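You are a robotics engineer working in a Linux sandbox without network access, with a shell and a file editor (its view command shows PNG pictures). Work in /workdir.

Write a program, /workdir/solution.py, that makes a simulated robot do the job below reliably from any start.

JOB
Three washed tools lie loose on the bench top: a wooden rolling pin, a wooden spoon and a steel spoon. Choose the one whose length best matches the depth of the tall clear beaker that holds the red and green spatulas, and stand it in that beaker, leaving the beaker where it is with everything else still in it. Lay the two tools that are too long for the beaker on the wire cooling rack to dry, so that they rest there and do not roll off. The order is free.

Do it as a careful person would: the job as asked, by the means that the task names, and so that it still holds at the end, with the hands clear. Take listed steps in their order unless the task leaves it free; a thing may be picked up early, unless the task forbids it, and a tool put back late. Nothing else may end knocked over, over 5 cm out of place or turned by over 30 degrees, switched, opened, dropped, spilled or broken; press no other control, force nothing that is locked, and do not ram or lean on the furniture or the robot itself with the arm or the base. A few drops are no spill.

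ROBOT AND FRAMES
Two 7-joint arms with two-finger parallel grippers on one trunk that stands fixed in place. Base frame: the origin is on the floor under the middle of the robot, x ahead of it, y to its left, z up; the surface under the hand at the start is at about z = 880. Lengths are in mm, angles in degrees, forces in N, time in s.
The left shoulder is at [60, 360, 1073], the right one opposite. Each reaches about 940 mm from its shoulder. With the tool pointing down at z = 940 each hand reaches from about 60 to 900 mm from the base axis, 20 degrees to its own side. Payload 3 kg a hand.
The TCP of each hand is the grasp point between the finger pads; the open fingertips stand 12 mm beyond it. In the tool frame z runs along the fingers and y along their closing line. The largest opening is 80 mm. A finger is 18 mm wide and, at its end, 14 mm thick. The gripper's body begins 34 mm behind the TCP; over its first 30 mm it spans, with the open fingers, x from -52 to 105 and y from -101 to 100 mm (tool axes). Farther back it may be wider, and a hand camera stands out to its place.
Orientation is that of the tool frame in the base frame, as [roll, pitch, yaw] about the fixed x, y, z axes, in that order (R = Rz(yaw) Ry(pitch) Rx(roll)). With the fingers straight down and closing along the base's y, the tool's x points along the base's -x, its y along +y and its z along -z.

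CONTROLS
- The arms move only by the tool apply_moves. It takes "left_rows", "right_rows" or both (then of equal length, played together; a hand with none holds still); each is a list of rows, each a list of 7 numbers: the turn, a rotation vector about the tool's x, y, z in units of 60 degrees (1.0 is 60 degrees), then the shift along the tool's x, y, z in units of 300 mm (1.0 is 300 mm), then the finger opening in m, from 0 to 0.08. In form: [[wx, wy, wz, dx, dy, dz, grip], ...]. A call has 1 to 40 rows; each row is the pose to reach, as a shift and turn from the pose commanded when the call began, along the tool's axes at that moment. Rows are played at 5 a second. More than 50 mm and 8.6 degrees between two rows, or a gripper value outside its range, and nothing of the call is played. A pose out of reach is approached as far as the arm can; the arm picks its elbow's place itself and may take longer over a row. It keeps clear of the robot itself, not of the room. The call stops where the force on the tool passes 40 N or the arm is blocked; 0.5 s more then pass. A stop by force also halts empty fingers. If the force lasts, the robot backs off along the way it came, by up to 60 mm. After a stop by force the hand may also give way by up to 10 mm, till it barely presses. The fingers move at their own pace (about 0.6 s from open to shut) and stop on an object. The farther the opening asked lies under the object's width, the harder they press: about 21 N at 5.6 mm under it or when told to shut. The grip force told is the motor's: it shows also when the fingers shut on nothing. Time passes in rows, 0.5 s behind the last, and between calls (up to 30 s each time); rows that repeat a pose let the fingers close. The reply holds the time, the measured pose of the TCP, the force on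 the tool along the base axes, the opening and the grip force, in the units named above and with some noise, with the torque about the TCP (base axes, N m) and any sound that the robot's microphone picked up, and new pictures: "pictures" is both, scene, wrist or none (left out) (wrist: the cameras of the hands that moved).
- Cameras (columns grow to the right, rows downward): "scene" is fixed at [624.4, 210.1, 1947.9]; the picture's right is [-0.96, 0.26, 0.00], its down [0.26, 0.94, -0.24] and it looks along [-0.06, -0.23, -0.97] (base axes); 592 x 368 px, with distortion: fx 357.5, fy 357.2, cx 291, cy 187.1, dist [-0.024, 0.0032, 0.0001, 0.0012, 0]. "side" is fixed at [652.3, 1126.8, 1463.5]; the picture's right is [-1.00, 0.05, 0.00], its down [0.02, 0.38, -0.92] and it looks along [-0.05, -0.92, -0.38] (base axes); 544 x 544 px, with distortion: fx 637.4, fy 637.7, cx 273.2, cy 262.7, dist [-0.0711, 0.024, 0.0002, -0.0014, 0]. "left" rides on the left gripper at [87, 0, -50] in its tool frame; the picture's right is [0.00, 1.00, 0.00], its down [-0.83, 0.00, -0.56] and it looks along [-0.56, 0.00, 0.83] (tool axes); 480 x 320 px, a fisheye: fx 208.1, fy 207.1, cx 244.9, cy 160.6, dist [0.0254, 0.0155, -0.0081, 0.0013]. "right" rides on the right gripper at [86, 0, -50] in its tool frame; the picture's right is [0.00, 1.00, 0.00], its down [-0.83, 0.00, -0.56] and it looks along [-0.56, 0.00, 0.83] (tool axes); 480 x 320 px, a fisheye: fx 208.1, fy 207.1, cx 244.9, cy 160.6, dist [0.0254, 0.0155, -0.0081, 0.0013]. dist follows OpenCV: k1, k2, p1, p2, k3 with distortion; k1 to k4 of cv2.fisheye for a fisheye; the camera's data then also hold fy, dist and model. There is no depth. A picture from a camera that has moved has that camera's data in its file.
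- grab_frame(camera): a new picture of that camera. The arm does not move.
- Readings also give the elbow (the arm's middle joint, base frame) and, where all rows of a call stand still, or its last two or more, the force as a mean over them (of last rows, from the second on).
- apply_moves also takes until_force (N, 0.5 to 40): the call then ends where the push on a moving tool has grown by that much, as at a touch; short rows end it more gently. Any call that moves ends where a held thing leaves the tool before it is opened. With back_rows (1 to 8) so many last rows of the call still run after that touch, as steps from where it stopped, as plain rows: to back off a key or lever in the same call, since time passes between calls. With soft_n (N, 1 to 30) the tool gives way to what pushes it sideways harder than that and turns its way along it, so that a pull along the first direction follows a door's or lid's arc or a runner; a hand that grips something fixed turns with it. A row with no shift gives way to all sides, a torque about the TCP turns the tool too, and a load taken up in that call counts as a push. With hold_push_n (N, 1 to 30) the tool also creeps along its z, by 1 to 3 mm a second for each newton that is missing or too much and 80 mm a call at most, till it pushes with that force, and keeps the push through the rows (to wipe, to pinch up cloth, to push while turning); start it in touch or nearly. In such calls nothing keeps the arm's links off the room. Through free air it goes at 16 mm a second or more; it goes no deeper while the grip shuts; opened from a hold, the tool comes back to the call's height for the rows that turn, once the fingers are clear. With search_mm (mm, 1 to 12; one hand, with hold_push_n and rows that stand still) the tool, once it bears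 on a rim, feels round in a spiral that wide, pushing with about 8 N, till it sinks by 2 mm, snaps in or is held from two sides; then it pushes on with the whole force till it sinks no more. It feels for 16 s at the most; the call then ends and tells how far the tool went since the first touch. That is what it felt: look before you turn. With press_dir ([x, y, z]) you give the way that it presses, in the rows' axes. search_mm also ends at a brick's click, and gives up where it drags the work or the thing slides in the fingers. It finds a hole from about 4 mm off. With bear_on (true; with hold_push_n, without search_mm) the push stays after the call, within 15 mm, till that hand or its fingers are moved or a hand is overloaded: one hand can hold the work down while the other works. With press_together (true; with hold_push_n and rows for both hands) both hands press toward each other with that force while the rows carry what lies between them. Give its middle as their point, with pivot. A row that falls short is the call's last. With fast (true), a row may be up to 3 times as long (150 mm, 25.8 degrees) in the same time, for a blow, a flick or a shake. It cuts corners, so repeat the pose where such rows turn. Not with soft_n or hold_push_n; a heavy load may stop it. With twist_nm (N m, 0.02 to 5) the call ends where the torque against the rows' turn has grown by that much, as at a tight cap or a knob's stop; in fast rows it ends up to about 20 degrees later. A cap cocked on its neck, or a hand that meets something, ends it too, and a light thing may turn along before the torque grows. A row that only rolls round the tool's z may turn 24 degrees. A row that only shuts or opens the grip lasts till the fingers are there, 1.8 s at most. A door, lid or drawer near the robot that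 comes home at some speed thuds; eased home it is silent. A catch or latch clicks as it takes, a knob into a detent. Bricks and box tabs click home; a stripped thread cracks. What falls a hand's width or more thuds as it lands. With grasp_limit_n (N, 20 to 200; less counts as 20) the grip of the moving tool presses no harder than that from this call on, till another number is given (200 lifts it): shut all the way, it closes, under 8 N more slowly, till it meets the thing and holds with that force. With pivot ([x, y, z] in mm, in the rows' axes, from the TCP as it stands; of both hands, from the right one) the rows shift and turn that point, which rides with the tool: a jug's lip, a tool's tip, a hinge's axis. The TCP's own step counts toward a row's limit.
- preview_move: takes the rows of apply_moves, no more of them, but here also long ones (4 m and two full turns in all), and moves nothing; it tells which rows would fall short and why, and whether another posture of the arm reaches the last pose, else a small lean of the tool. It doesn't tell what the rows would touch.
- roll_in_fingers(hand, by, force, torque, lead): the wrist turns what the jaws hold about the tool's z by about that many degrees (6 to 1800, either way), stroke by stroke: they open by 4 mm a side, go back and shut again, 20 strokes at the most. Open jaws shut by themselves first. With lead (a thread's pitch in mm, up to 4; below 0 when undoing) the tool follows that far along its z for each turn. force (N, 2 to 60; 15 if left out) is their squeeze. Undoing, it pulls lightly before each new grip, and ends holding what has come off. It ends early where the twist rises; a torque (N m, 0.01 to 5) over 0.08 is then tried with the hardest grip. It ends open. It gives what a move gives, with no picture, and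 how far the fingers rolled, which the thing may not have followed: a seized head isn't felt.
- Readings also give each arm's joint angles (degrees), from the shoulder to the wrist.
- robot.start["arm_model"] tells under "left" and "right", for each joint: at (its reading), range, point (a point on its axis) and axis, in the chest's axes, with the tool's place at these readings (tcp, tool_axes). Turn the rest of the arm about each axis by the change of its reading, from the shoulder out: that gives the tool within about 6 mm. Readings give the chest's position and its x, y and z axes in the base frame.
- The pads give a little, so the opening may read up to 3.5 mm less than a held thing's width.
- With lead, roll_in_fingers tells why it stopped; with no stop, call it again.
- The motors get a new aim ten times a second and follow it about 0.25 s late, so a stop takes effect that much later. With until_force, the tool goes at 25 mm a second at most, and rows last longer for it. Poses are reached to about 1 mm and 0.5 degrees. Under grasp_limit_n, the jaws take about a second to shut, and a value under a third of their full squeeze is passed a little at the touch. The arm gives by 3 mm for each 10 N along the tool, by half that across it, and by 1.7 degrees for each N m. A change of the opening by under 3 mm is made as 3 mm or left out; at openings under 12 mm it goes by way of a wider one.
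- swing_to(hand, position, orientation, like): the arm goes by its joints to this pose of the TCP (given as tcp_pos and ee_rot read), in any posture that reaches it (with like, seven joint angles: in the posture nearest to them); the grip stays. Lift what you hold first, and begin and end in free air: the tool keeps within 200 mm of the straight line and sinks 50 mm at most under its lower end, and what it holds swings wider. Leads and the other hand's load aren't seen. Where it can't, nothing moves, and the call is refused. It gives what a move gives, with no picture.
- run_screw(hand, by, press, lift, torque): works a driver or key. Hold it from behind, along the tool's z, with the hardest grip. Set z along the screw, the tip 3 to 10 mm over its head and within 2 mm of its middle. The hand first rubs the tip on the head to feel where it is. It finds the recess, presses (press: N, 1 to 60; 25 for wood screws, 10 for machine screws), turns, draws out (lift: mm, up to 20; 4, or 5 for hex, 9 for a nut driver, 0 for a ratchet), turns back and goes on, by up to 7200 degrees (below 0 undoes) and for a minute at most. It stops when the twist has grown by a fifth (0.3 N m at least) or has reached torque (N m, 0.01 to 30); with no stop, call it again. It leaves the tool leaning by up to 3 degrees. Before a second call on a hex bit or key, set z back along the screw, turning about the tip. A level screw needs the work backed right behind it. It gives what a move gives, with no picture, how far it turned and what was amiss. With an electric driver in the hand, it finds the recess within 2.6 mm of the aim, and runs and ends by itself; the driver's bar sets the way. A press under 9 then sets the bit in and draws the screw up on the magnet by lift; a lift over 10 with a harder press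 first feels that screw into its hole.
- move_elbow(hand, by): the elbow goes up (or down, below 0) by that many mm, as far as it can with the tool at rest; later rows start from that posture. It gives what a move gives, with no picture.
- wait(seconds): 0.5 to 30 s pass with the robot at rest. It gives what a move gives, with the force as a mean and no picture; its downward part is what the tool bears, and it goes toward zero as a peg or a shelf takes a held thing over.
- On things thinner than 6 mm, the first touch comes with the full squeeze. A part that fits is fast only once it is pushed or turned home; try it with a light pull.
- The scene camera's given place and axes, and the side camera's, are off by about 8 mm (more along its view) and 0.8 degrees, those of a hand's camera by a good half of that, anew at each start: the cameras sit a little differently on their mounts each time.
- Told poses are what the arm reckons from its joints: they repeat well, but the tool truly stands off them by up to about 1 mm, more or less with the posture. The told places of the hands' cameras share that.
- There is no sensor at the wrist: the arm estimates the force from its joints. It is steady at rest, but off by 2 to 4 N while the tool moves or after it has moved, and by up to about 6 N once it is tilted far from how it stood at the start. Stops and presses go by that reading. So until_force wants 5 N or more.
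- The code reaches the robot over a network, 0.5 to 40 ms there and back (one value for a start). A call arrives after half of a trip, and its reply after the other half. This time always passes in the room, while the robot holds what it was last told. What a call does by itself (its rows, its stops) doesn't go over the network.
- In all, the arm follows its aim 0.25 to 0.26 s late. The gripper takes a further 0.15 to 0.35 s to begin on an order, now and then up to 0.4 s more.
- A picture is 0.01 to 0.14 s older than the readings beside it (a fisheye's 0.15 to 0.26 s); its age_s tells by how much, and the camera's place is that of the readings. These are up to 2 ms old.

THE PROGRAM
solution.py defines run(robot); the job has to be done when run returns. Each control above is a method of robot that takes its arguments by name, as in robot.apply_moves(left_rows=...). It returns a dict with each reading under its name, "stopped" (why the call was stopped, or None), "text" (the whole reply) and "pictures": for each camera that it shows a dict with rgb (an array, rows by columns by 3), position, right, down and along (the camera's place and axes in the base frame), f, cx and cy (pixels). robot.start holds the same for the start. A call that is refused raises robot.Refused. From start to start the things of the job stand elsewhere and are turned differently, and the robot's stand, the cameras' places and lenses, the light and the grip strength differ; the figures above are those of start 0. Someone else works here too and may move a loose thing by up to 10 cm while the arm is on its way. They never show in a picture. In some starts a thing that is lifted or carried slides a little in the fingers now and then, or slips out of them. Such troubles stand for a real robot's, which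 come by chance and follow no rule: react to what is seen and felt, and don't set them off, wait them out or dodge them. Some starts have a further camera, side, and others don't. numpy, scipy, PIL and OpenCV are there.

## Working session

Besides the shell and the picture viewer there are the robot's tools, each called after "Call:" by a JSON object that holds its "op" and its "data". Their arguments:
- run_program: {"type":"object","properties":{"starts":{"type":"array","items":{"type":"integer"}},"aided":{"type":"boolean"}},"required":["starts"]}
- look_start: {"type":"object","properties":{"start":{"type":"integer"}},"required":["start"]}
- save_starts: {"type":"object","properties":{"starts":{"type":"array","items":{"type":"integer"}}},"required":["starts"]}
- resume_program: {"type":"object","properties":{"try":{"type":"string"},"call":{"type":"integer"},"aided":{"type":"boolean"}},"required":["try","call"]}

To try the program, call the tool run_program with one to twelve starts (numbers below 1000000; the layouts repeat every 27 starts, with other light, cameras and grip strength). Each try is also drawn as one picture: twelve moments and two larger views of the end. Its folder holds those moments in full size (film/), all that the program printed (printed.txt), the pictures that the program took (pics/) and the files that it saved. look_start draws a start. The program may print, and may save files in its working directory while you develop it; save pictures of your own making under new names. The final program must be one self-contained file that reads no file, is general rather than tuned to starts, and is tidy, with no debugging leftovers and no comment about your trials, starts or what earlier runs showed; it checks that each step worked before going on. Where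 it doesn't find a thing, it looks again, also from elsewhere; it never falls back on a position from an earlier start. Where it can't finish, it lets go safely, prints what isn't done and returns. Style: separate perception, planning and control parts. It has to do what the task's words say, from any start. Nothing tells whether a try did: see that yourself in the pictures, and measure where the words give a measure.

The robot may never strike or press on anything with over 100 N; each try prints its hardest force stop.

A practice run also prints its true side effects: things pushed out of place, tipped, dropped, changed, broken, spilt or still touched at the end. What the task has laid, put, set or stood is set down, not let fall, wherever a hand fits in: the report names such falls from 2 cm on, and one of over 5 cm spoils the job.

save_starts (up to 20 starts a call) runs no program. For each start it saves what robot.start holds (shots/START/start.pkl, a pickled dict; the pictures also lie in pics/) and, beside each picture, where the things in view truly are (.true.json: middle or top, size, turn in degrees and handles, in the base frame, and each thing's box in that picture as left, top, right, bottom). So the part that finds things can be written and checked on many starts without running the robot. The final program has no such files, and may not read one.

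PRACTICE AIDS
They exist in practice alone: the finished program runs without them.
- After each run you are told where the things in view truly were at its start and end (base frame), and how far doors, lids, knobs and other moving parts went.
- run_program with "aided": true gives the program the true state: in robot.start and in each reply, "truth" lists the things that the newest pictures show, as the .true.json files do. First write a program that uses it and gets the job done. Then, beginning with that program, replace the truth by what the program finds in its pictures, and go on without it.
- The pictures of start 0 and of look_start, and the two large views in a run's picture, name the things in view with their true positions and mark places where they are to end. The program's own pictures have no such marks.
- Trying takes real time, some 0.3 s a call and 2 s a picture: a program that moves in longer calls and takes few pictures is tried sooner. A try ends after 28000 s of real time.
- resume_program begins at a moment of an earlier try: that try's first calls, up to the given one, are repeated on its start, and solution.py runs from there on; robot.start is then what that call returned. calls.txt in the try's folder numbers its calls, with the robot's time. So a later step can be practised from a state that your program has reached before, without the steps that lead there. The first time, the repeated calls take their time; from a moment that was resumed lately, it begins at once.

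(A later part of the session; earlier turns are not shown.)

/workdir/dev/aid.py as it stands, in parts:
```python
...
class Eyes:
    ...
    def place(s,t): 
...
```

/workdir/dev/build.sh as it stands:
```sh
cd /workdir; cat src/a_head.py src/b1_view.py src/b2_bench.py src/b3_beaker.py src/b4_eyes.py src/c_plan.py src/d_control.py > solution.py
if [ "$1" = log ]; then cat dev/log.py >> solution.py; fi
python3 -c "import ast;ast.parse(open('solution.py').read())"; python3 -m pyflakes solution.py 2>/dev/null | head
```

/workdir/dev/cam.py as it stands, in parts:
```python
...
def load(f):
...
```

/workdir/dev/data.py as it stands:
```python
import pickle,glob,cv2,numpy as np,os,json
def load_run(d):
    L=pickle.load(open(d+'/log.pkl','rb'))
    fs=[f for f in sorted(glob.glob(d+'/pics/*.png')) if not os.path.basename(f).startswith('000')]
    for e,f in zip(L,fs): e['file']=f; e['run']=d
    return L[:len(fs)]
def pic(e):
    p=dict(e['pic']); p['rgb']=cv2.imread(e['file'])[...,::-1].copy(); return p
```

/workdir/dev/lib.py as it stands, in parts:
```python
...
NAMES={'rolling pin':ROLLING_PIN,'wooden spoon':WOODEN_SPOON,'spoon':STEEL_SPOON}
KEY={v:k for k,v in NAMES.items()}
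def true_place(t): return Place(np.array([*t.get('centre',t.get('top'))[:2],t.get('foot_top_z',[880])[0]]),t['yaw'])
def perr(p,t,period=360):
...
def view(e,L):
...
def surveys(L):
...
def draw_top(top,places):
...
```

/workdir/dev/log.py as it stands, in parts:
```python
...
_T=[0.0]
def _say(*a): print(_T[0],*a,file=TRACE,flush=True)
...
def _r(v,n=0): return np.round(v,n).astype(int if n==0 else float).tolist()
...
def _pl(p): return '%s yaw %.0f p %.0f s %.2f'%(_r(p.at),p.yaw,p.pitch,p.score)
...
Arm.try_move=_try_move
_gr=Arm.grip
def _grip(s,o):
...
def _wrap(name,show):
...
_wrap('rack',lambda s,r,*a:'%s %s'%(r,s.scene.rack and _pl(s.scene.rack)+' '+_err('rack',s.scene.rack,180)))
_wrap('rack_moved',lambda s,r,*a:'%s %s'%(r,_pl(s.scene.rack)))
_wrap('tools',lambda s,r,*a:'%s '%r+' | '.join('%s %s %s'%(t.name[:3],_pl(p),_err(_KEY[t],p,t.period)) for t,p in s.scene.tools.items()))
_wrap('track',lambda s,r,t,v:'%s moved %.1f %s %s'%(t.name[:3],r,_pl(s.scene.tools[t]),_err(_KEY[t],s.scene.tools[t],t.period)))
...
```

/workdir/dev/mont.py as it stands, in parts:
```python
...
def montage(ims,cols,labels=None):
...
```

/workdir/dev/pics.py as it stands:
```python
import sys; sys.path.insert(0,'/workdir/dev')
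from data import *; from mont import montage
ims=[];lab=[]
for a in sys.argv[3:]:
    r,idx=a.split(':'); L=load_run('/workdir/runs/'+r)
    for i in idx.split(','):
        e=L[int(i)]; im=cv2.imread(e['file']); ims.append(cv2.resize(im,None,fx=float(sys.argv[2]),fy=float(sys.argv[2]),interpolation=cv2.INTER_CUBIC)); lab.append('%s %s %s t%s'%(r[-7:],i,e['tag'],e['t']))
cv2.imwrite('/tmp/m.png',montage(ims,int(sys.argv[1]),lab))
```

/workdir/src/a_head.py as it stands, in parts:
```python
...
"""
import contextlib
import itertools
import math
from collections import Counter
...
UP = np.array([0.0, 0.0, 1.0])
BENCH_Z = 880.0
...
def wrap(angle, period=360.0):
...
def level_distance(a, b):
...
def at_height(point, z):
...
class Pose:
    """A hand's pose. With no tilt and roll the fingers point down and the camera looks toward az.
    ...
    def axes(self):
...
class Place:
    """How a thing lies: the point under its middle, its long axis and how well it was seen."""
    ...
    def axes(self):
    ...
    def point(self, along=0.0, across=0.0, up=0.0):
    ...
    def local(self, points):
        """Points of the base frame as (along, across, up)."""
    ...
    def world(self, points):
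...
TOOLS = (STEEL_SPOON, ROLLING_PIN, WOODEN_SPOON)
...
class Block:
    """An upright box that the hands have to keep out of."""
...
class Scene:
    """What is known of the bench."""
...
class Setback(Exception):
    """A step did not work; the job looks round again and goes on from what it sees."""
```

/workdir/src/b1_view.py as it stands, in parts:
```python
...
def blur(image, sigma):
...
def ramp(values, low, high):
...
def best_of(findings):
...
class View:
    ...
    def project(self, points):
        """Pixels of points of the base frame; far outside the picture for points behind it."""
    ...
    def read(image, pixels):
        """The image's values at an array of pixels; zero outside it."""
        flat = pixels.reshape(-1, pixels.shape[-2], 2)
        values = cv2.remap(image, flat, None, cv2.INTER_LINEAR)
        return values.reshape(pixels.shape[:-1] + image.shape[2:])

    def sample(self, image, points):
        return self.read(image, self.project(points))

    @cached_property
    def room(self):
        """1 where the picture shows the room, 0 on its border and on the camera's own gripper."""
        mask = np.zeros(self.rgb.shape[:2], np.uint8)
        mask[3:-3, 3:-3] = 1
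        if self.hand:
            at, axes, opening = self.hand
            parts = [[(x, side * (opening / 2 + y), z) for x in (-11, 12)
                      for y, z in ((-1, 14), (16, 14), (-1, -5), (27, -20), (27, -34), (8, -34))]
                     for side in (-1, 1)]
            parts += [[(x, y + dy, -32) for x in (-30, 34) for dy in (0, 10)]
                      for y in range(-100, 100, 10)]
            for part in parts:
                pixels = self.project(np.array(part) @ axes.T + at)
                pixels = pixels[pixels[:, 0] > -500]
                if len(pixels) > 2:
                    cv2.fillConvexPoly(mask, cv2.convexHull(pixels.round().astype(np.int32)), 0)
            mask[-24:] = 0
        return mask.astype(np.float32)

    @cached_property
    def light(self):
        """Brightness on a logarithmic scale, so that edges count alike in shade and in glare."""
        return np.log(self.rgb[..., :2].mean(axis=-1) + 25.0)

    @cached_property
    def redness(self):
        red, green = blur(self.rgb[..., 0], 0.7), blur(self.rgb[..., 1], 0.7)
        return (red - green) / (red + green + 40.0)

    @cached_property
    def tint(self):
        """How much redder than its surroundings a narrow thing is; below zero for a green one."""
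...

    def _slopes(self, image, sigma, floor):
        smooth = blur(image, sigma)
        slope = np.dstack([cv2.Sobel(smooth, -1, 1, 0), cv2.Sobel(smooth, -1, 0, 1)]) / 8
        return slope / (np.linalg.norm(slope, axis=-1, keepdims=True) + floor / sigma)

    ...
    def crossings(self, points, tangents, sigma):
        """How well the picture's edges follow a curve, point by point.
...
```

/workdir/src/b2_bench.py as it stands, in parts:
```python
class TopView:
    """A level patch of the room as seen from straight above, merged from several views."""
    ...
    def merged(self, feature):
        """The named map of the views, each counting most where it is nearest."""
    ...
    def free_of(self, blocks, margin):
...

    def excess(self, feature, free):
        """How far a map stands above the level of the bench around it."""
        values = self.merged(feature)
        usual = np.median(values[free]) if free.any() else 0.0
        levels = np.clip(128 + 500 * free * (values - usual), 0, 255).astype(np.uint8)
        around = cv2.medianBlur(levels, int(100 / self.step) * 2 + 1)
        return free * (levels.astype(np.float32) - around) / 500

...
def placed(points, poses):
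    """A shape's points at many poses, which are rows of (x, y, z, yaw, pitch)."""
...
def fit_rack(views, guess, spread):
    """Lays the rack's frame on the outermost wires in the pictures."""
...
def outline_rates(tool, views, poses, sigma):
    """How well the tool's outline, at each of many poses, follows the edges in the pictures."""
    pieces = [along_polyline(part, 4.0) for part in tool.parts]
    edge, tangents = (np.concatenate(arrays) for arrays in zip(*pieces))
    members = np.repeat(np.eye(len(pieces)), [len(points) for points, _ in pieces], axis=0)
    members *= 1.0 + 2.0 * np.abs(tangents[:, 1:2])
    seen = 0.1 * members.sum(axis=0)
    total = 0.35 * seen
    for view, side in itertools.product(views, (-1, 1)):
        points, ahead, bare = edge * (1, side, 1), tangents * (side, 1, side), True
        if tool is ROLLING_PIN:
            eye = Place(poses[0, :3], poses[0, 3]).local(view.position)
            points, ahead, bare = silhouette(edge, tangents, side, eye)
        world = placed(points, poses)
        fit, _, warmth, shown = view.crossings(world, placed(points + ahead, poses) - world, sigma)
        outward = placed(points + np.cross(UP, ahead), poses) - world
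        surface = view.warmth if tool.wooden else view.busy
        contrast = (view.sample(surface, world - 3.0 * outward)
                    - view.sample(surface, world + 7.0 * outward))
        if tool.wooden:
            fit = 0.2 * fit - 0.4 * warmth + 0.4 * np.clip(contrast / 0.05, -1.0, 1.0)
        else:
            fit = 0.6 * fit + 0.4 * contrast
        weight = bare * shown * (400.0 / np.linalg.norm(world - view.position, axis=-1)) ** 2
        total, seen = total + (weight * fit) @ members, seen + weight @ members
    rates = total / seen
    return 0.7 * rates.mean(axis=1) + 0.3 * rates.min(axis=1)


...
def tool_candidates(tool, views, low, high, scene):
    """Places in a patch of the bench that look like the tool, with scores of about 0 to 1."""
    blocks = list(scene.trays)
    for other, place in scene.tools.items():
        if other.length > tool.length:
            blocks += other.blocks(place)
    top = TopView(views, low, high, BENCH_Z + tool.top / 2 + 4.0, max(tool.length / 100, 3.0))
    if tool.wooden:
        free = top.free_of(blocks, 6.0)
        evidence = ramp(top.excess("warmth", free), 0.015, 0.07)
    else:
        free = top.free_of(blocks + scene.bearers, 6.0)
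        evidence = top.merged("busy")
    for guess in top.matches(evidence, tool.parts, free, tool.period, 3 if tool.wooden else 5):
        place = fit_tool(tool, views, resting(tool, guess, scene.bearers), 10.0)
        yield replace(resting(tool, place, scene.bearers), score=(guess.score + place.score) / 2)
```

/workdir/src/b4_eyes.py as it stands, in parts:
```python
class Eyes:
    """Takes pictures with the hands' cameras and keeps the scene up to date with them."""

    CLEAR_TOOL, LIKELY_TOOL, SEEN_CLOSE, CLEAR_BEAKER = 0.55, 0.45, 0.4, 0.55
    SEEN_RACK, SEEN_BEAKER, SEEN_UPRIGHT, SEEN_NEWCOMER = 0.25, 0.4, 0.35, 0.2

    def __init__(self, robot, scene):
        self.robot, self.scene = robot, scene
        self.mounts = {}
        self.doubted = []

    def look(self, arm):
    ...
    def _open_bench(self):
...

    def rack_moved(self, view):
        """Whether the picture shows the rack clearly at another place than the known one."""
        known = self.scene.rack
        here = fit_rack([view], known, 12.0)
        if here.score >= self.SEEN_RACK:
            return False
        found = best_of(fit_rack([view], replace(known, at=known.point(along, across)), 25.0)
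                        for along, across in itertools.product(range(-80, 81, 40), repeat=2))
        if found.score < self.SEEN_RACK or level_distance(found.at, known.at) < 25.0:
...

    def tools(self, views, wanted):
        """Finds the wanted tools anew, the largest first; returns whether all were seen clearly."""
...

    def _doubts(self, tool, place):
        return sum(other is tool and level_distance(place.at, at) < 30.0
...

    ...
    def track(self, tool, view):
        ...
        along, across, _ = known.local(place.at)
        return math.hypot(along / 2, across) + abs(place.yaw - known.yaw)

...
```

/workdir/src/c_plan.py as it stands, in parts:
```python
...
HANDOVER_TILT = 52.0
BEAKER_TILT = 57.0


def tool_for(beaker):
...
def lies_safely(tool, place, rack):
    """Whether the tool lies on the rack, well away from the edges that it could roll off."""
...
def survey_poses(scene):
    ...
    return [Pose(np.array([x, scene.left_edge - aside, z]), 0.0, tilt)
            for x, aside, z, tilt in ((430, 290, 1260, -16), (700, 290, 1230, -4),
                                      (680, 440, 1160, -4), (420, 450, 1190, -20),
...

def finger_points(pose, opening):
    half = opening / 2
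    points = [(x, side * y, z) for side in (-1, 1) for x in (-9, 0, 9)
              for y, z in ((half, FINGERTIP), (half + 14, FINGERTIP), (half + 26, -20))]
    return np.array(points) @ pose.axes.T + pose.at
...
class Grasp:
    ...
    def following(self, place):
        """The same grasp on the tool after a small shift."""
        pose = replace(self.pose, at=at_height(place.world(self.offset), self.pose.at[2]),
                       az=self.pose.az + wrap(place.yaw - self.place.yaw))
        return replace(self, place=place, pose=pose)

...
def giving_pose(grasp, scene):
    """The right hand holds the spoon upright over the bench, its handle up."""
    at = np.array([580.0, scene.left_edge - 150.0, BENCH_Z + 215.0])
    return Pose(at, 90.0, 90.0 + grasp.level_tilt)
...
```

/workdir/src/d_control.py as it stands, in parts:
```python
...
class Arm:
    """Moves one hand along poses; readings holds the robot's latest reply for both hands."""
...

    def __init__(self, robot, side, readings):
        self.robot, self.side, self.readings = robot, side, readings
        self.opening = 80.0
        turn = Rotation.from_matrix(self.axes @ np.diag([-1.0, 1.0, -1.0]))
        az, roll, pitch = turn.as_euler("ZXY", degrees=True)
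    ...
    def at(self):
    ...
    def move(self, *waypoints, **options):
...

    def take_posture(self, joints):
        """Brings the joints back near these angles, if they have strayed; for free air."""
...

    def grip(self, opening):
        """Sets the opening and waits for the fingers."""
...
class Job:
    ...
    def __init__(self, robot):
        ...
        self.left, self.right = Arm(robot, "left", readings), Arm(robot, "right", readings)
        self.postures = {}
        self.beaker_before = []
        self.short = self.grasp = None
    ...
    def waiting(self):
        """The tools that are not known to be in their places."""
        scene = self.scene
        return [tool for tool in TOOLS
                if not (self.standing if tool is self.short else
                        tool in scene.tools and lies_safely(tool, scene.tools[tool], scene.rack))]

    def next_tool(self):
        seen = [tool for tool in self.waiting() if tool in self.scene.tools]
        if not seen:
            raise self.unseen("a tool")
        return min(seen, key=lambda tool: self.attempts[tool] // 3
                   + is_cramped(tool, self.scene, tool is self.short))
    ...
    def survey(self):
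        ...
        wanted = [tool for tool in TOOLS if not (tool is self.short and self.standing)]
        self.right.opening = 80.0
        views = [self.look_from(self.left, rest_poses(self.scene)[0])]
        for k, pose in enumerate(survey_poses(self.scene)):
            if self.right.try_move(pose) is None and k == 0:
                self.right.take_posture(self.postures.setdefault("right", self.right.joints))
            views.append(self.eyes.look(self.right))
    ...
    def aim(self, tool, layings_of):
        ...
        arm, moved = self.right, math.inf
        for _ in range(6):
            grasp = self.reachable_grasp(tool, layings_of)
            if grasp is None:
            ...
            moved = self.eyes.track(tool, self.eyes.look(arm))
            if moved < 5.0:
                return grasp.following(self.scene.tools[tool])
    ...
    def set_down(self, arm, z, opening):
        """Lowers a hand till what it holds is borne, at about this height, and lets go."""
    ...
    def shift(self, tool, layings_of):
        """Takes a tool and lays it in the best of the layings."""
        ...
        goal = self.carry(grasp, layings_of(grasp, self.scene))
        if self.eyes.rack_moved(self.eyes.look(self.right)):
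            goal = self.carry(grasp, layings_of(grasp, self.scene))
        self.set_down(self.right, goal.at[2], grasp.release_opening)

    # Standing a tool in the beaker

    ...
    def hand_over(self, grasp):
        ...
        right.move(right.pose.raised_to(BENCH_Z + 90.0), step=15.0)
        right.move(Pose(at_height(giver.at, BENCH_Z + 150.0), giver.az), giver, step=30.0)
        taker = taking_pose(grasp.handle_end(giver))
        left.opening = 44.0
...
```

View /workdir/start0/pics/000_side.png

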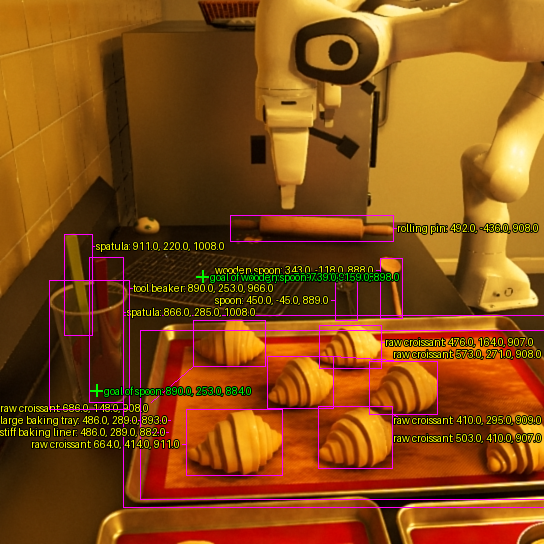

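```bash
cd /workdir && cat >> dev/lib.py <<'EOF'
def new_surveys(L):
    out=[]
    for e in L:
        if e['tag']!='survey': continue
        if e['cam']=='left': out.append([])
        out[-1].append(e)
    return out
def true_scene(T,V=None):
    sc=Scene(); t=T['large baking tray']; p=Place(np.array([*t['centre'][:2],880.]),t['yaw'])
    p=Place(p.point(0,230),p.yaw); sc.trays=[Block(p,654,911,906),Block(p,654-80,911-80,955)]
    sc.rack=Place(np.array([*T['rack']['top'][:2],880.0]),T['rack']['yaw']); return sc
EOF
cat > /tmp/t3.py <<'EOF'
exec(open('/workdir/dev/lib.py').read())
ims=[]
for r,k in (('014_start6',-1),('014_start4',0)):
    L=load_run('/workdir/runs/'+r); S=new_surveys(L)[k][:3]; V=[view(e,L) for e in S]; sc=true_scene(S[-1]['T'])
    top=TopView(V,(170,sc.left_edge-680),(1050,sc.left_edge+40),905,3.0); free=top.free_of(sc.trays,6)
    ex=top.excess('warmth',free)
    li=top.merged('light')
    ims+= [draw_top(top,[]),(ramp(ex,0.015,0.07)*255).astype(np.uint8),(ramp(top.merged('warmth'),0.05,0.3)*255).astype(np.uint8),(ramp(top.merged('redness'),0.0,0.3)*255).astype(np.uint8),(ramp(li,4,5.7)*255).astype(np.uint8)]
    v=V[2]; print(v.rgb[150,260],v.rgb[50,260],V[1].rgb[42,250],V[1].rgb[60,240],V[1].rgb[150,240])
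cv2.imwrite('/tmp/m.png',montage(ims,5))
EOF
python3 /tmp/t3.py
```

```text
[255. 173.  34.] [145.  92.  30.] [253. 201.  60.] [153.  97.  30.] [85. 54. 15.]
[120.  76.  20.] [126.  81.  22.] [204. 158.  45.] [137.  89.  27.] [71. 42.  8.]
```

View /tmp/m.png

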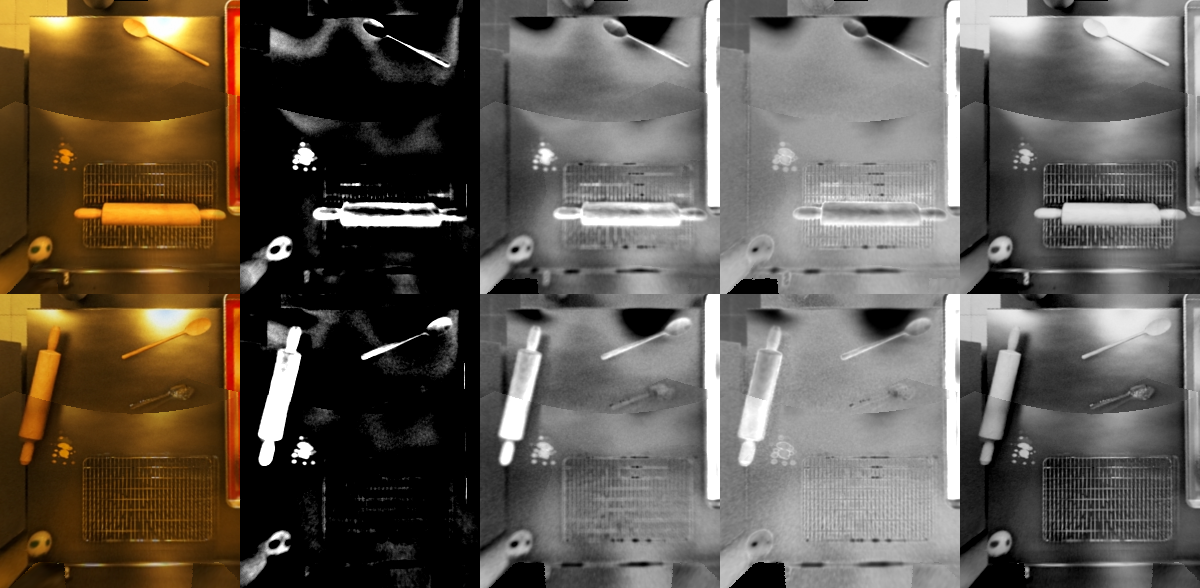

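```bash
cd /workdir && cat > dev/evs.py <<'EOF'
import sys
exec(open('/workdir/dev/lib.py').read())
from multiprocessing import Pool
cv2.setNumThreads(1)
WANT=[t for t in TOOLS if t.name[0] in sys.argv[1]]; N=int(sys.argv[2]); pats=sys.argv[3:]
def cases():
    out=[]
    for r in sorted(x for p in pats for x in _g.glob('/workdir/runs/%s*'%p)):
        try: L=load_run(r)
        except Exception: continue
        if not L: continue
        SS=new_surveys(L) if 'mount' in L[0] else [[s[2],s[0],s[1]] for s in surveys(L)]
        last=None
        for k,S in enumerate(SS):
            if len(S)<min(N,4): continue
            T=S[-1]['T']; key=tuple(tuple(np.round(T[n]['centre'],-1)) for n in NAMES if n in T)
            if key!=last: out.append((r,k))
            last=key
    return out
def job(c):
    r,k=c; L=load_run(r)
    S=(new_surveys(L) if 'mount' in L[0] else [[s[2],s[0],s[1]] for s in surveys(L)])[k][:N]
    V=[view(e,L) for e in S]; T=S[-1]['T']; seen=set().union(*[e['seen'] for e in S])
    if 'rack' not in T or 'large baking tray' not in T: return []
    sc=true_scene(T); res=[]
    for tool in sorted(TOOLS,key=lambda t:-t.length):
        t=T.get(KEY[tool]); there=KEY[tool] in seen and t['foot_top_z'][1]<1000 and t['foot_top_z'][0]>800
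        if tool in WANT:
            good,bad,err,where=0,0,None,None
            for p in tool_candidates(tool,V,(170,sc.left_edge-680),(1050,sc.left_edge+40),sc):
                e=perr(p,t,tool.period) if there else None
                if there and abs(e[0])<20 and abs(e[1])<12 and abs(e[2])<8:
                    if p.score>good: good,err=p.score,e
                elif p.score>bad: bad,where=p.score,(np.round(p.at[:2]).tolist(),round(p.yaw),None if e is None else e.tolist())
            res.append((r[-11:],k,tool.name[:3],there,good,bad,err,where))
        if there: sc.tools[tool]=true_place(t)
    return res
if __name__=='__main__':
    with Pool(2) as P: R=[x for r in P.map(job,cases(),1) for x in r]
    for n in sorted({x[2] for x in R}):
        Q=[x for x in R if x[2]==n]; G=np.array([x[4] for x in Q if x[3]]); B=np.array([x[5] for x in Q]); E=np.abs([x[6] for x in Q if x[6] is not None])
        print(n,len(G),'true pct',np.round(np.percentile(G,[0,5,25,50]),2),'false',np.round(np.percentile(B,[50,75,95,100]),2),'err95',np.round(np.percentile(E,95,axis=0),1),'max',E.max(0))
        for x in sorted([x for x in Q if x[3]],key=lambda x:x[4]-x[5])[:4]+sorted(Q,key=lambda x:-x[5])[:2]: print('   ',x[0],x[1],'%.2f %.2f'%x[4:6],x[7])
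EOF
time python3 dev/evs.py rw 3 008 009 010 013 014
```

```text
rol 100 true pct [0.   0.   0.74 0.78] false [0.   0.44 0.49 0.56] err95 [6.3 8.1 0.7] max [13.2  9.1  2.9]
    010_start19 2 0.00 0.44 ([395.0, -294.0], 4, [-28.9, 6.0, 3.0])
    010_start19 0 0.00 0.44 ([391.0, -294.0], 4, [-24.8, 6.6, 2.8])
    010_start19 3 0.00 0.43 ([392.0, -295.0], 4, [-25.7, 7.4, 2.8])
    /014_start2 3 0.00 0.43 ([671.0, -177.0], 179, [13.1, -102.4, 72.6])
    /014_start3 2 0.72 0.56 ([757.0, -92.0], 108, [-25.0, 0.0, 0.4])
    /014_start3 5 0.72 0.55 ([757.0, -92.0], 108, [-25.0, 0.0, 0.4])
woo 101 true pct [0.   0.   0.63 0.8 ] false [0.39 0.45 0.48 0.63] err95 [4.8 5.8 1. ] max [5.3 6.1 1.5]
    /014_start2 3 0.00 0.63 ([295.0, -179.0], 179, [-67.4, -40.7, -51.5])
    /014_start2 2 0.00 0.55 ([641.0, -229.0], 231, [-246.0, 259.9, 0.3])
    /014_start6 3 0.00 0.49 ([838.0, -164.0], 89, [-200.3, 505.6, -154.0])
    /014_start4 4 0.00 0.48 ([838.0, -65.0], 270, [-247.8, -470.6, 157.8])
    /014_start2 3 0.00 0.63 ([295.0, -179.0], 179, [-67.4, -40.7, -51.5])
    /014_start2 2 0.00 0.55 ([641.0, -229.0], 231, [-246.0, 259.9, 0.3])
real	6m14.558s
user	10m54.423s
sys	0m3.552s
```

```bash
cd /workdir && sed -i "s|sorted(glob.glob(d+'/pics/\*.png'))|sorted(glob.glob(d+'/pics/*.png'),key=lambda f:int(os.path.basename(f).split('_')[0]))|" dev/data.py && python3 - <<'EOF'
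p='/workdir/src/b2_bench.py'; s=open(p).read()
a=s.index("        fit, _, warmth, shown = view.crossings(world"); b=s.index("        weight = bare * shown")
s=s[:a]+'''        fit, light, warmth, shown = view.crossings(world, placed(points + ahead, poses) - world,
                                                   sigma)
        outward = placed(points + np.cross(UP, ahead), poses) - world
        contrast = (view.sample(view.surface, world - 3.0 * outward)
                    - view.sample(view.surface, world + 7.0 * outward))
        warmer, lighter, busier = np.moveaxis(contrast.clip(-1.0, 1.0), -1, 0)
        if tool.wooden:
            fit = 0.25 * fit + 0.375 * np.maximum(warmer - warmth, lighter - light)
        else:
            fit = 0.6 * fit + 0.4 * busier
'''+s[b:]
s=s.replace('''        evidence = ramp(top.excess("warmth", free), 0.015, 0.07)
''','''        evidence = np.maximum(ramp(top.excess("warmth", free, 500.0), 0.015, 0.07),
                              ramp(top.excess("light", free, 80.0), 0.15, 0.55))
''')
open(p,'w').write(s)
p='/workdir/src/b1_view.py'; s=open(p).read()
s=s.replace('''    def _slopes(self''','''    @cached_property
    def surface(self):
        """Warmth, light and detail, each in units of the step from the bench to a tool."""
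        return np.dstack([self.warmth / 0.05, blur(self.light, 0.6) / 0.35, self.busy])

    def _slopes(self''')
s=s.replace('''    def excess(self, feature, free):
        """How far a map stands above the level of the bench around it."""''','''    def excess(self, feature, free, gain):
        """How far a map stands above the level of the bench around it; gain sets the fineness."""''')
s=s.replace("128 + 500 * free","128 + gain * free").replace("- around) / 500","- around) / gain")
open(p,'w').write(s)
EOF
python3 dev/pics.py 3 1 010_start19:0,1,2; time python3 dev/evs.py rw 3 010_start19 010_start9 010_start20 009_start5 014
```

```text
multiprocessing.pool.RemoteTraceback: 
"""
Traceback (most recent call last):
  File "/workdir/dev/evs.py", line 30, in job
    for p in tool_candidates(tool,V,(170,sc.left_edge-680),(1050,sc.left_edge+40),sc):
             ~~~~~~~~~~~~~~~^^^^^^^^^^^^^^^^^^^^^^^^^^^^^^^^^^^^^^^^^^^^^^^^^^^^^^^^^
  File "/workdir/src/b2_bench.py", line 215, in tool_candidates
    evidence = np.maximum(ramp(top.excess("warmth", free, 500.0), 0.015, 0.07),
                               ~~~~~~~~~~^^^^^^^^^^^^^^^^^^^^^^^
TypeError: TopView.excess() takes 3 positional arguments but 4 were given
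"""

The above exception was the direct cause of the following exception:

Traceback (most recent call last):
  File "/workdir/dev/evs.py", line 39, in <module>
    with Pool(2) as P: R=[x for r in P.map(job,cases(),1) for x in r]
                                     ~~~~~^^^^^^^^^^^^^^^
TypeError: TopView.excess() takes 3 positional arguments but 4 were given

real	0m9.242s
user	0m11.402s
sys	0m1.412s
```

View /tmp/m.png

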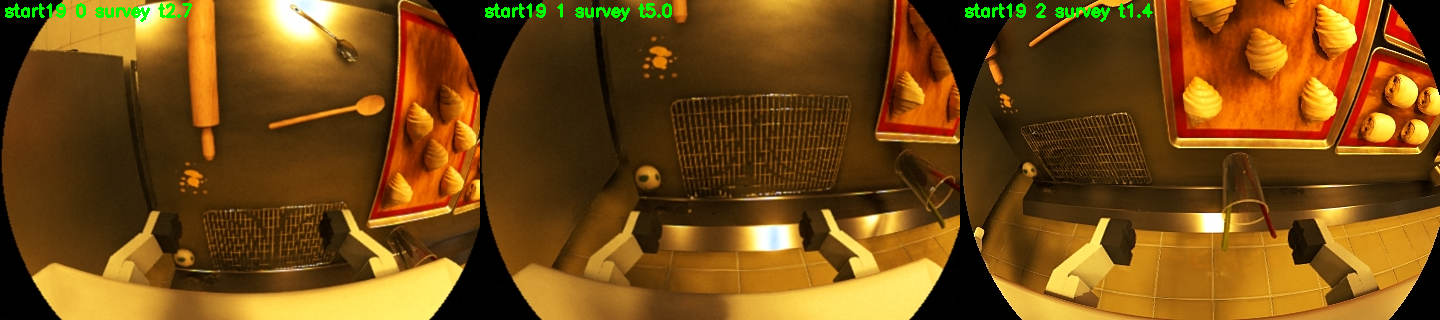

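```bash
cd /workdir && grep -n "def excess" src/*.py && python3 - <<'EOF'
import glob
for p in glob.glob('/workdir/src/b[12]*.py'):
    s=open(p).read()
    s=s.replace('''    def excess(self, feature, free):
        """How far a map stands above the level of the bench around it."""''','''    def excess(self, feature, free, gain):
        """How far a map stands above the level of the bench around it; gain sets the fineness."""''')
    s=s.replace("128 + 500 * free","128 + gain * free").replace("- around) / 500","- around) / gain")
    open(p,'w').write(s)
EOF
time python3 dev/evs.py rw 3 010_start9 010_start20 009_start5 014
```

```text
src/b2_bench.py:29:    def excess(self, feature, free):
rol 54 true pct [0.66 0.73 0.76 0.79] false [0.45 0.52 0.57 0.59] err95 [5.8 5.9 0.8] max [6.4 9.5 1.1]
    /014_start3 2 0.74 0.57 ([757.0, -91.0], 108, [-25.9, -0.3, 0.4])
    /014_start8 3 0.75 0.59 ([852.0, -188.0], 91, [-25.2, 3.7, 0.6])
    /014_start3 5 0.74 0.57 ([756.0, -91.0], 108, [-26.2, -0.9, 0.4])
    /014_start7 3 0.75 0.58 ([859.0, -255.0], 84, [31.3, -1.2, -0.0])
    /014_start8 3 0.75 0.59 ([852.0, -188.0], 91, [-25.2, 3.7, 0.6])
    /014_start7 3 0.75 0.58 ([859.0, -255.0], 84, [31.3, -1.2, -0.0])
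woo 55 true pct [0.   0.62 0.75 0.85] false [0.47 0.49 0.52 0.54] err95 [4.9 5.4 0.9] max [6.8 6.8 1.1]
    /014_start6 3 0.00 0.54 ([833.0, -159.0], 93, [-202.0, 498.2, -150.1])
    /014_start4 0 0.00 0.50 ([456.0, -428.0], 352, [-441.9, 19.5, -120.3])
    /014_start4 4 0.63 0.53 ([832.0, -19.0], 95, [-203.0, -481.6, -16.5])
    /014_start6 2 0.61 0.46 ([351.0, -401.0], 162, [232.0, 178.9, -80.9])
    /014_start6 3 0.00 0.54 ([833.0, -159.0], 93, [-202.0, 498.2, -150.1])
    /014_start4 4 0.63 0.53 ([832.0, -19.0], 95, [-203.0, -481.6, -16.5])
real	3m43.387s
user	6m20.982s
sys	0m2.134s
```

```bash
cd /workdir && python3 - <<'EOF'
p='/workdir/src/a_head.py'; s=open(p).read()
s=s.replace("import contextlib\n","import contextlib\nimport copy\n")
open(p,'w').write(s)
p='/workdir/src/b1_view.py'; s=open(p).read()
s=s.replace('''            for part in parts:
                pixels = self.project(np.array(part) @ axes.T + at)
                pixels = pixels[pixels[:, 0] > -500]
                if len(pixels) > 2:
                    cv2.fillConvexPoly(mask, cv2.convexHull(pixels.round().astype(np.int32)), 0)
            mask[-24:] = 0
        return mask.astype(np.float32)
''','''            for part in parts:
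                self._blank(mask, np.array(part) @ axes.T + at)
            mask[-24:] = 0
        return mask

    def _blank(self, mask, corners):
        pixels = self.project(corners)
        pixels = pixels[pixels[:, 0] > -500]
        if len(pixels) > 2:
            cv2.fillConvexPoly(mask, cv2.convexHull(pixels.round().astype(np.int32)), 0)

    def without(self, blocks):
        """The same view, with what lies in or behind these boxes left out."""
        view = copy.copy(self)
        view.room = self.room.copy()
        for block in blocks:
            self._blank(view.room, [at_height(corner, z) for corner in block.corners
                                    for z in (block.place.at[2], block.top)])
        return view
''')
s=s.replace("mask = np.zeros(self.rgb.shape[:2], np.uint8)","mask = np.zeros(self.rgb.shape[:2], np.float32)")
open(p,'w').write(s)
p='/workdir/src/b2_bench.py'; s=open(p).read()
a=s.index("    blocks = list(scene.trays)\n"); b=s.index("    top = TopView(views, low, high, BENCH_Z + tool.top")
s=s[:a]+'''    larger = [block for other, place in scene.tools.items() if other.length > tool.length
              for block in other.blocks(place)]
    views, blocks = [view.without(larger) for view in views], larger + scene.trays
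'''+s[b:]
s=s.replace("tool.period, 3 if tool.wooden else 5)","tool.period, 5)")
open(p,'w').write(s)
EOF
cat > /tmp/t4.py <<'EOF'
exec(open('/workdir/dev/lib.py').read())
for r in sorted(_g.glob('/workdir/runs/014*')):
    L=load_run(r); out=[]
    for e in L:
        if e['tag']=='shift':
            v=view(e,L); known=true_scene(e['T']).rack
            here=fit_rack([v],known,12.0)
            F=[fit_rack([v], replace(known, at=known.point(a, b)), 25.0) for a,b in itertools.product(range(-80,81,40),repeat=2)]
            far=best_of([f for f in F if level_distance(f.at,known.at)>25])
            out.append('%.2f/%.2f'%(here.score,far.score))
    print(r[-6:],' '.join(out))
EOF
python3 /tmp/t4.py; time python3 dev/evs.py ws 3 010_start9 010_start20 009_start5 014
```

```text
start1 0.37/0.37 0.09/0.17
start2 0.11/0.13 0.40/0.41
start3 0.42/0.43 0.16/0.25 0.18/0.21
start4 0.44/0.44 0.19/0.30
start5 0.00/0.03 0.32/0.33 0.18/0.19
start6 0.34/0.37
start7 0.23/0.24 0.17/0.22
start8 0.38/0.38 0.17/0.21
ste 28 true pct [0.   0.   0.   0.58] false [0.47 0.49 0.55 0.56] err95 [6.6 5.6 3.1] max [6.8 5.7 3.3]
    010_start20 0 0.00 0.55 ([462.0, 153.0], 266, [2.4, 12.2, -4.3])
    /014_start5 2 0.00 0.52 ([356.0, -545.0], 359, [516.0, -468.2, 71.0])
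    /014_start5 3 0.00 0.45 ([254.0, -420.0], 96, [364.6, -526.7, 168.3])
    010_start20 4 0.00 0.44 ([279.0, 264.0], 187, [-266.7, -262.8, -88.5])
    /014_start5 1 0.57 0.56 ([352.0, -539.0], 361, [134.2, -337.7, 24.4])
    010_start20 0 0.00 0.55 ([462.0, 153.0], 266, [2.4, 12.2, -4.3])
woo 55 true pct [0.61 0.62 0.75 0.85] false [0.43 0.46 0.49 0.5 ] err95 [4.9 5.6 0.9] max [6.8 6.8 1.1]
    /014_start4 4 0.63 0.45 ([287.0, 12.0], 116, [29.3, 11.9, 4.4])
    /014_start6 2 0.61 0.42 ([221.0, -291.0], 276, [192.6, 13.3, 32.9])
    /014_start6 1 0.62 0.43 ([221.0, -271.0], 276, [175.7, 3.8, 33.0])
    /014_start6 0 0.63 0.42 ([219.0, -286.0], 275, [189.7, 9.2, 32.3])
    /014_start1 2 0.75 0.50 ([351.0, -289.0], 179, [36.7, 2.5, 2.2])
    /014_start1 0 0.74 0.50 ([348.0, -282.0], 175, [40.1, -3.9, -1.7])
real	3m25.345s
user	6m36.403s
sys	0m2.439s
```

```bash
cd /workdir && python3 - <<'EOF'
def sub(p,*pairs):
    s=open(p).read()
    for a,b in pairs:
        if isinstance(a,tuple):
            i=s.index(a[0]); j=s.index(a[1],i); s=s[:i]+b+s[j:]
        else:
            assert a in s,(p,a); s=s.replace(a,b)
    open(p,'w').write(s)
open('dev/sub.py','w').write('''def sub(p,*pairs):
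    s=open(p).read()
    for a,b in pairs:
        if isinstance(a,tuple):
            i=s.index(a[0]); j=s.index(a[1],i) if a[1] else len(s); s=s[:i]+b+s[j:]
        else:
            assert a in s,(p,a); s=s.replace(a,b)
    open(p,'w').write(s)
''')
sub('src/b4_eyes.py',
 (("    CLEAR_TOOL,","\n    def __init__"),'''    CLEAR_WOOD, CLEAR_STEEL, CLEAR_BEAKER = 0.6, 0.56, 0.55
    SEEN_TOOL, SEEN_CLOSE, SEEN_RACK = 0.45, 0.4, 0.25
    SEEN_BEAKER, SEEN_UPRIGHT, SEEN_NEWCOMER = 0.4, 0.35, 0.3
'''),
 (("    def rack_moved","    def _doubts"),'''    def is_clear(self, tool):
        place = self.scene.tools.get(tool)
        return bool(place) and place.score >= (self.CLEAR_WOOD if tool.wooden else self.CLEAR_STEEL)

    def tools(self, views, wanted):
        """Searches for those tools that are not clear yet; returns whether all are clear then."""
        tools = self.scene.tools
        for tool in sorted(wanted, key=lambda tool: -tool.length):
            if not self.is_clear(tool):
                places = [replace(place, score=place.score - 0.08 * self._doubts(tool, place))
                          for place in tool_candidates(tool, views, *self._open_bench(), self.scene)]
                place = best_of(places + ([tools[tool]] if tool in tools else []))
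                if place.score >= self.SEEN_TOOL:
                    tools[tool] = place
        return all(self.is_clear(tool) for tool in wanted)

'''),
 ("return math.hypot(along / 2, across) + abs(place.yaw - known.yaw)","return math.hypot(max(abs(along) - 15.0, 0.0), across) + abs(place.yaw - known.yaw)"))
sub('src/c_plan.py',
 (("            for x, aside, z, tilt in ((430","\n\n\ndef finger_points"),'''            for x, aside, z, tilt in ((335, 290, 1260, -4), (680, 290, 1230, 2),
                                      (520, 300, 1170, -8), (340, 440, 1180, -6),
                                      (330, 140, 1170, -6), (680, 440, 1160, -4),
                                      (660, 130, 1160, -4))]'''),
 (("        \"\"\"The same grasp on the tool after a small shift.","        return replace(self, place=place, pose=pose)"),'''        """The same grasp on the tool after a small shift across it."""
        place = replace(place, at=at_height(place.point(place.local(self.place.at)[0]),
                                            self.place.at[2]), pitch=self.place.pitch)
        pose = replace(self.pose, at=place.world(self.offset),
                       az=self.pose.az + wrap(place.yaw - self.place.yaw))
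'''),
 ("scene.left_edge - 150.0, BENCH_Z + 215.0]","scene.left_edge - 190.0, BENCH_Z + 200.0]"),
 ("BEAKER_TILT = 57.0\n","BEAKER_TILT = 57.0\nGIVING_POSTURE = [12.0, 12.0, 0.0, 124.0, 95.0, 76.0, -135.0]  # elbow up, away from the oven\n"))
sub('src/d_control.py',
 (("    def take_posture","    def grip"),'''    def swing(self, pose, joints):
        """Goes through free air to a pose, in the posture that is nearest to these joint angles."""
        angles = Rotation.from_matrix(pose.axes).as_euler("xyz", degrees=True)
        self.readings.update(self.robot.swing_to(hand=self.side, position=pose.at.tolist(),
                                                 orientation=angles.tolist(), like=joints))
        self.pose = replace(pose, at=self.at)
        if self.readings["stopped"]:
            raise Setback(self.readings["stopped"])

    def keep_posture(self):
        """Undoes what the joints have strayed since the hand first stood in this pose."""
        self.posture = self.posture or self.joints
        if np.abs(np.subtract(self.posture, self.joints)).max() > 12.0:
            with contextlib.suppress(self.robot.Refused):
                self.swing(self.pose, self.posture)

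'''),
 ("        self.opening = 80.0\n        turn = ","        self.opening, self.posture = 80.0, None\n        turn = "),
 ("        self.postures = {}\n","        self.laid = set()\n"),
 ('self.right.take_posture(self.postures.setdefault("right", self.right.joints))','self.right.keep_posture()'),
 (("        scene = self.scene\n        return [tool for tool in TOOLS","    def next_tool"),'''        return [tool for tool in TOOLS
                if not (self.standing if tool is self.short else self.is_on_rack(tool))]

    def is_on_rack(self, tool):
        place = self.scene.tools.get(tool)
        return (place is not None and (tool in self.laid or self.eyes.is_clear(tool))
                and lies_safely(tool, place, self.scene.rack))

'''),
 ("        self.right.opening = 80.0\n        views","        self.scene.tools.clear()\n        self.right.opening = 80.0\n        views"),
 ("        for _ in range(6):\n            grasp = self.reachable_grasp","        for attempt in range(6):\n            grasp = self.reachable_grasp"),
 ("            if moved < 5.0:","            if moved < 4.0 + attempt:"),
 (("        if self.eyes.rack_moved","        self.set_down(self.right, goal"),""),
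 ("        self.set_down(self.right, goal.at[2], grasp.release_opening)\n","        self.set_down(self.right, goal.at[2], grasp.release_opening)\n        self.laid.add(tool)\n"),
 ("        right.move(Pose(at_height(giver.at, BENCH_Z + 150.0), giver.az), giver, step=30.0)\n","        right.move(Pose(at_height(giver.at, BENCH_Z + 180.0), giver.az), step=30.0)\n        right.swing(giver, GIVING_POSTURE)\n        right.move(giver)\n"))
sub('dev/log.py',("_wrap('rack_moved',lambda s,r,*a:'%s %s'%(r,_pl(s.scene.rack)))\n",""),
 ("_gr=Arm.grip","_sw=Arm.swing\ndef _swing(s,p,j):\n    _sw(s,p,j); _T[0]=s.readings['time_s']; _say('S',s.side[0],_r(s.at),_r(s.joints),'w',s.width)\nArm.swing=_swing\n_gr=Arm.grip"))
EOF
sh dev/build.sh log; python3 - <<'EOF'
import json,glob
out=[]
for s in range(27):
    T={}
    for f in glob.glob(f'/workdir/shots/{s}/pics/*.true.json'):
        j=json.load(open(f)); j=j if isinstance(j,list) else j.get('things',j.get('truth'))
        for t in j: T[t['name']]=t
    b=T.get('beaker',{}).get('top'); out.append(f"{s}:{b and (round(b[0]),round(b[1])-190)}")
print(' '.join(out))
EOF
```

```text
0:(890, 63) 1:(890, 13) 2:(890, 113) 3:(890, 163) 4:(890, 163) 5:(940, 63) 6:(890, 63) 7:(890, 63) 8:(940, 63) 9:(940, 13) 10:(890, 63) 11:(890, 113) 12:(890, 163) 13:(890, 13) 14:(890, 63) 15:(890, 163) 16:(890, 113) 17:(890, 113) 18:(890, 113) 19:(890, 163) 20:(890, 263) 21:(890, 63) 22:(890, 63) 23:(940, 113) 24:(890, 63) 25:(940, 113) 26:(890, 63)
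```

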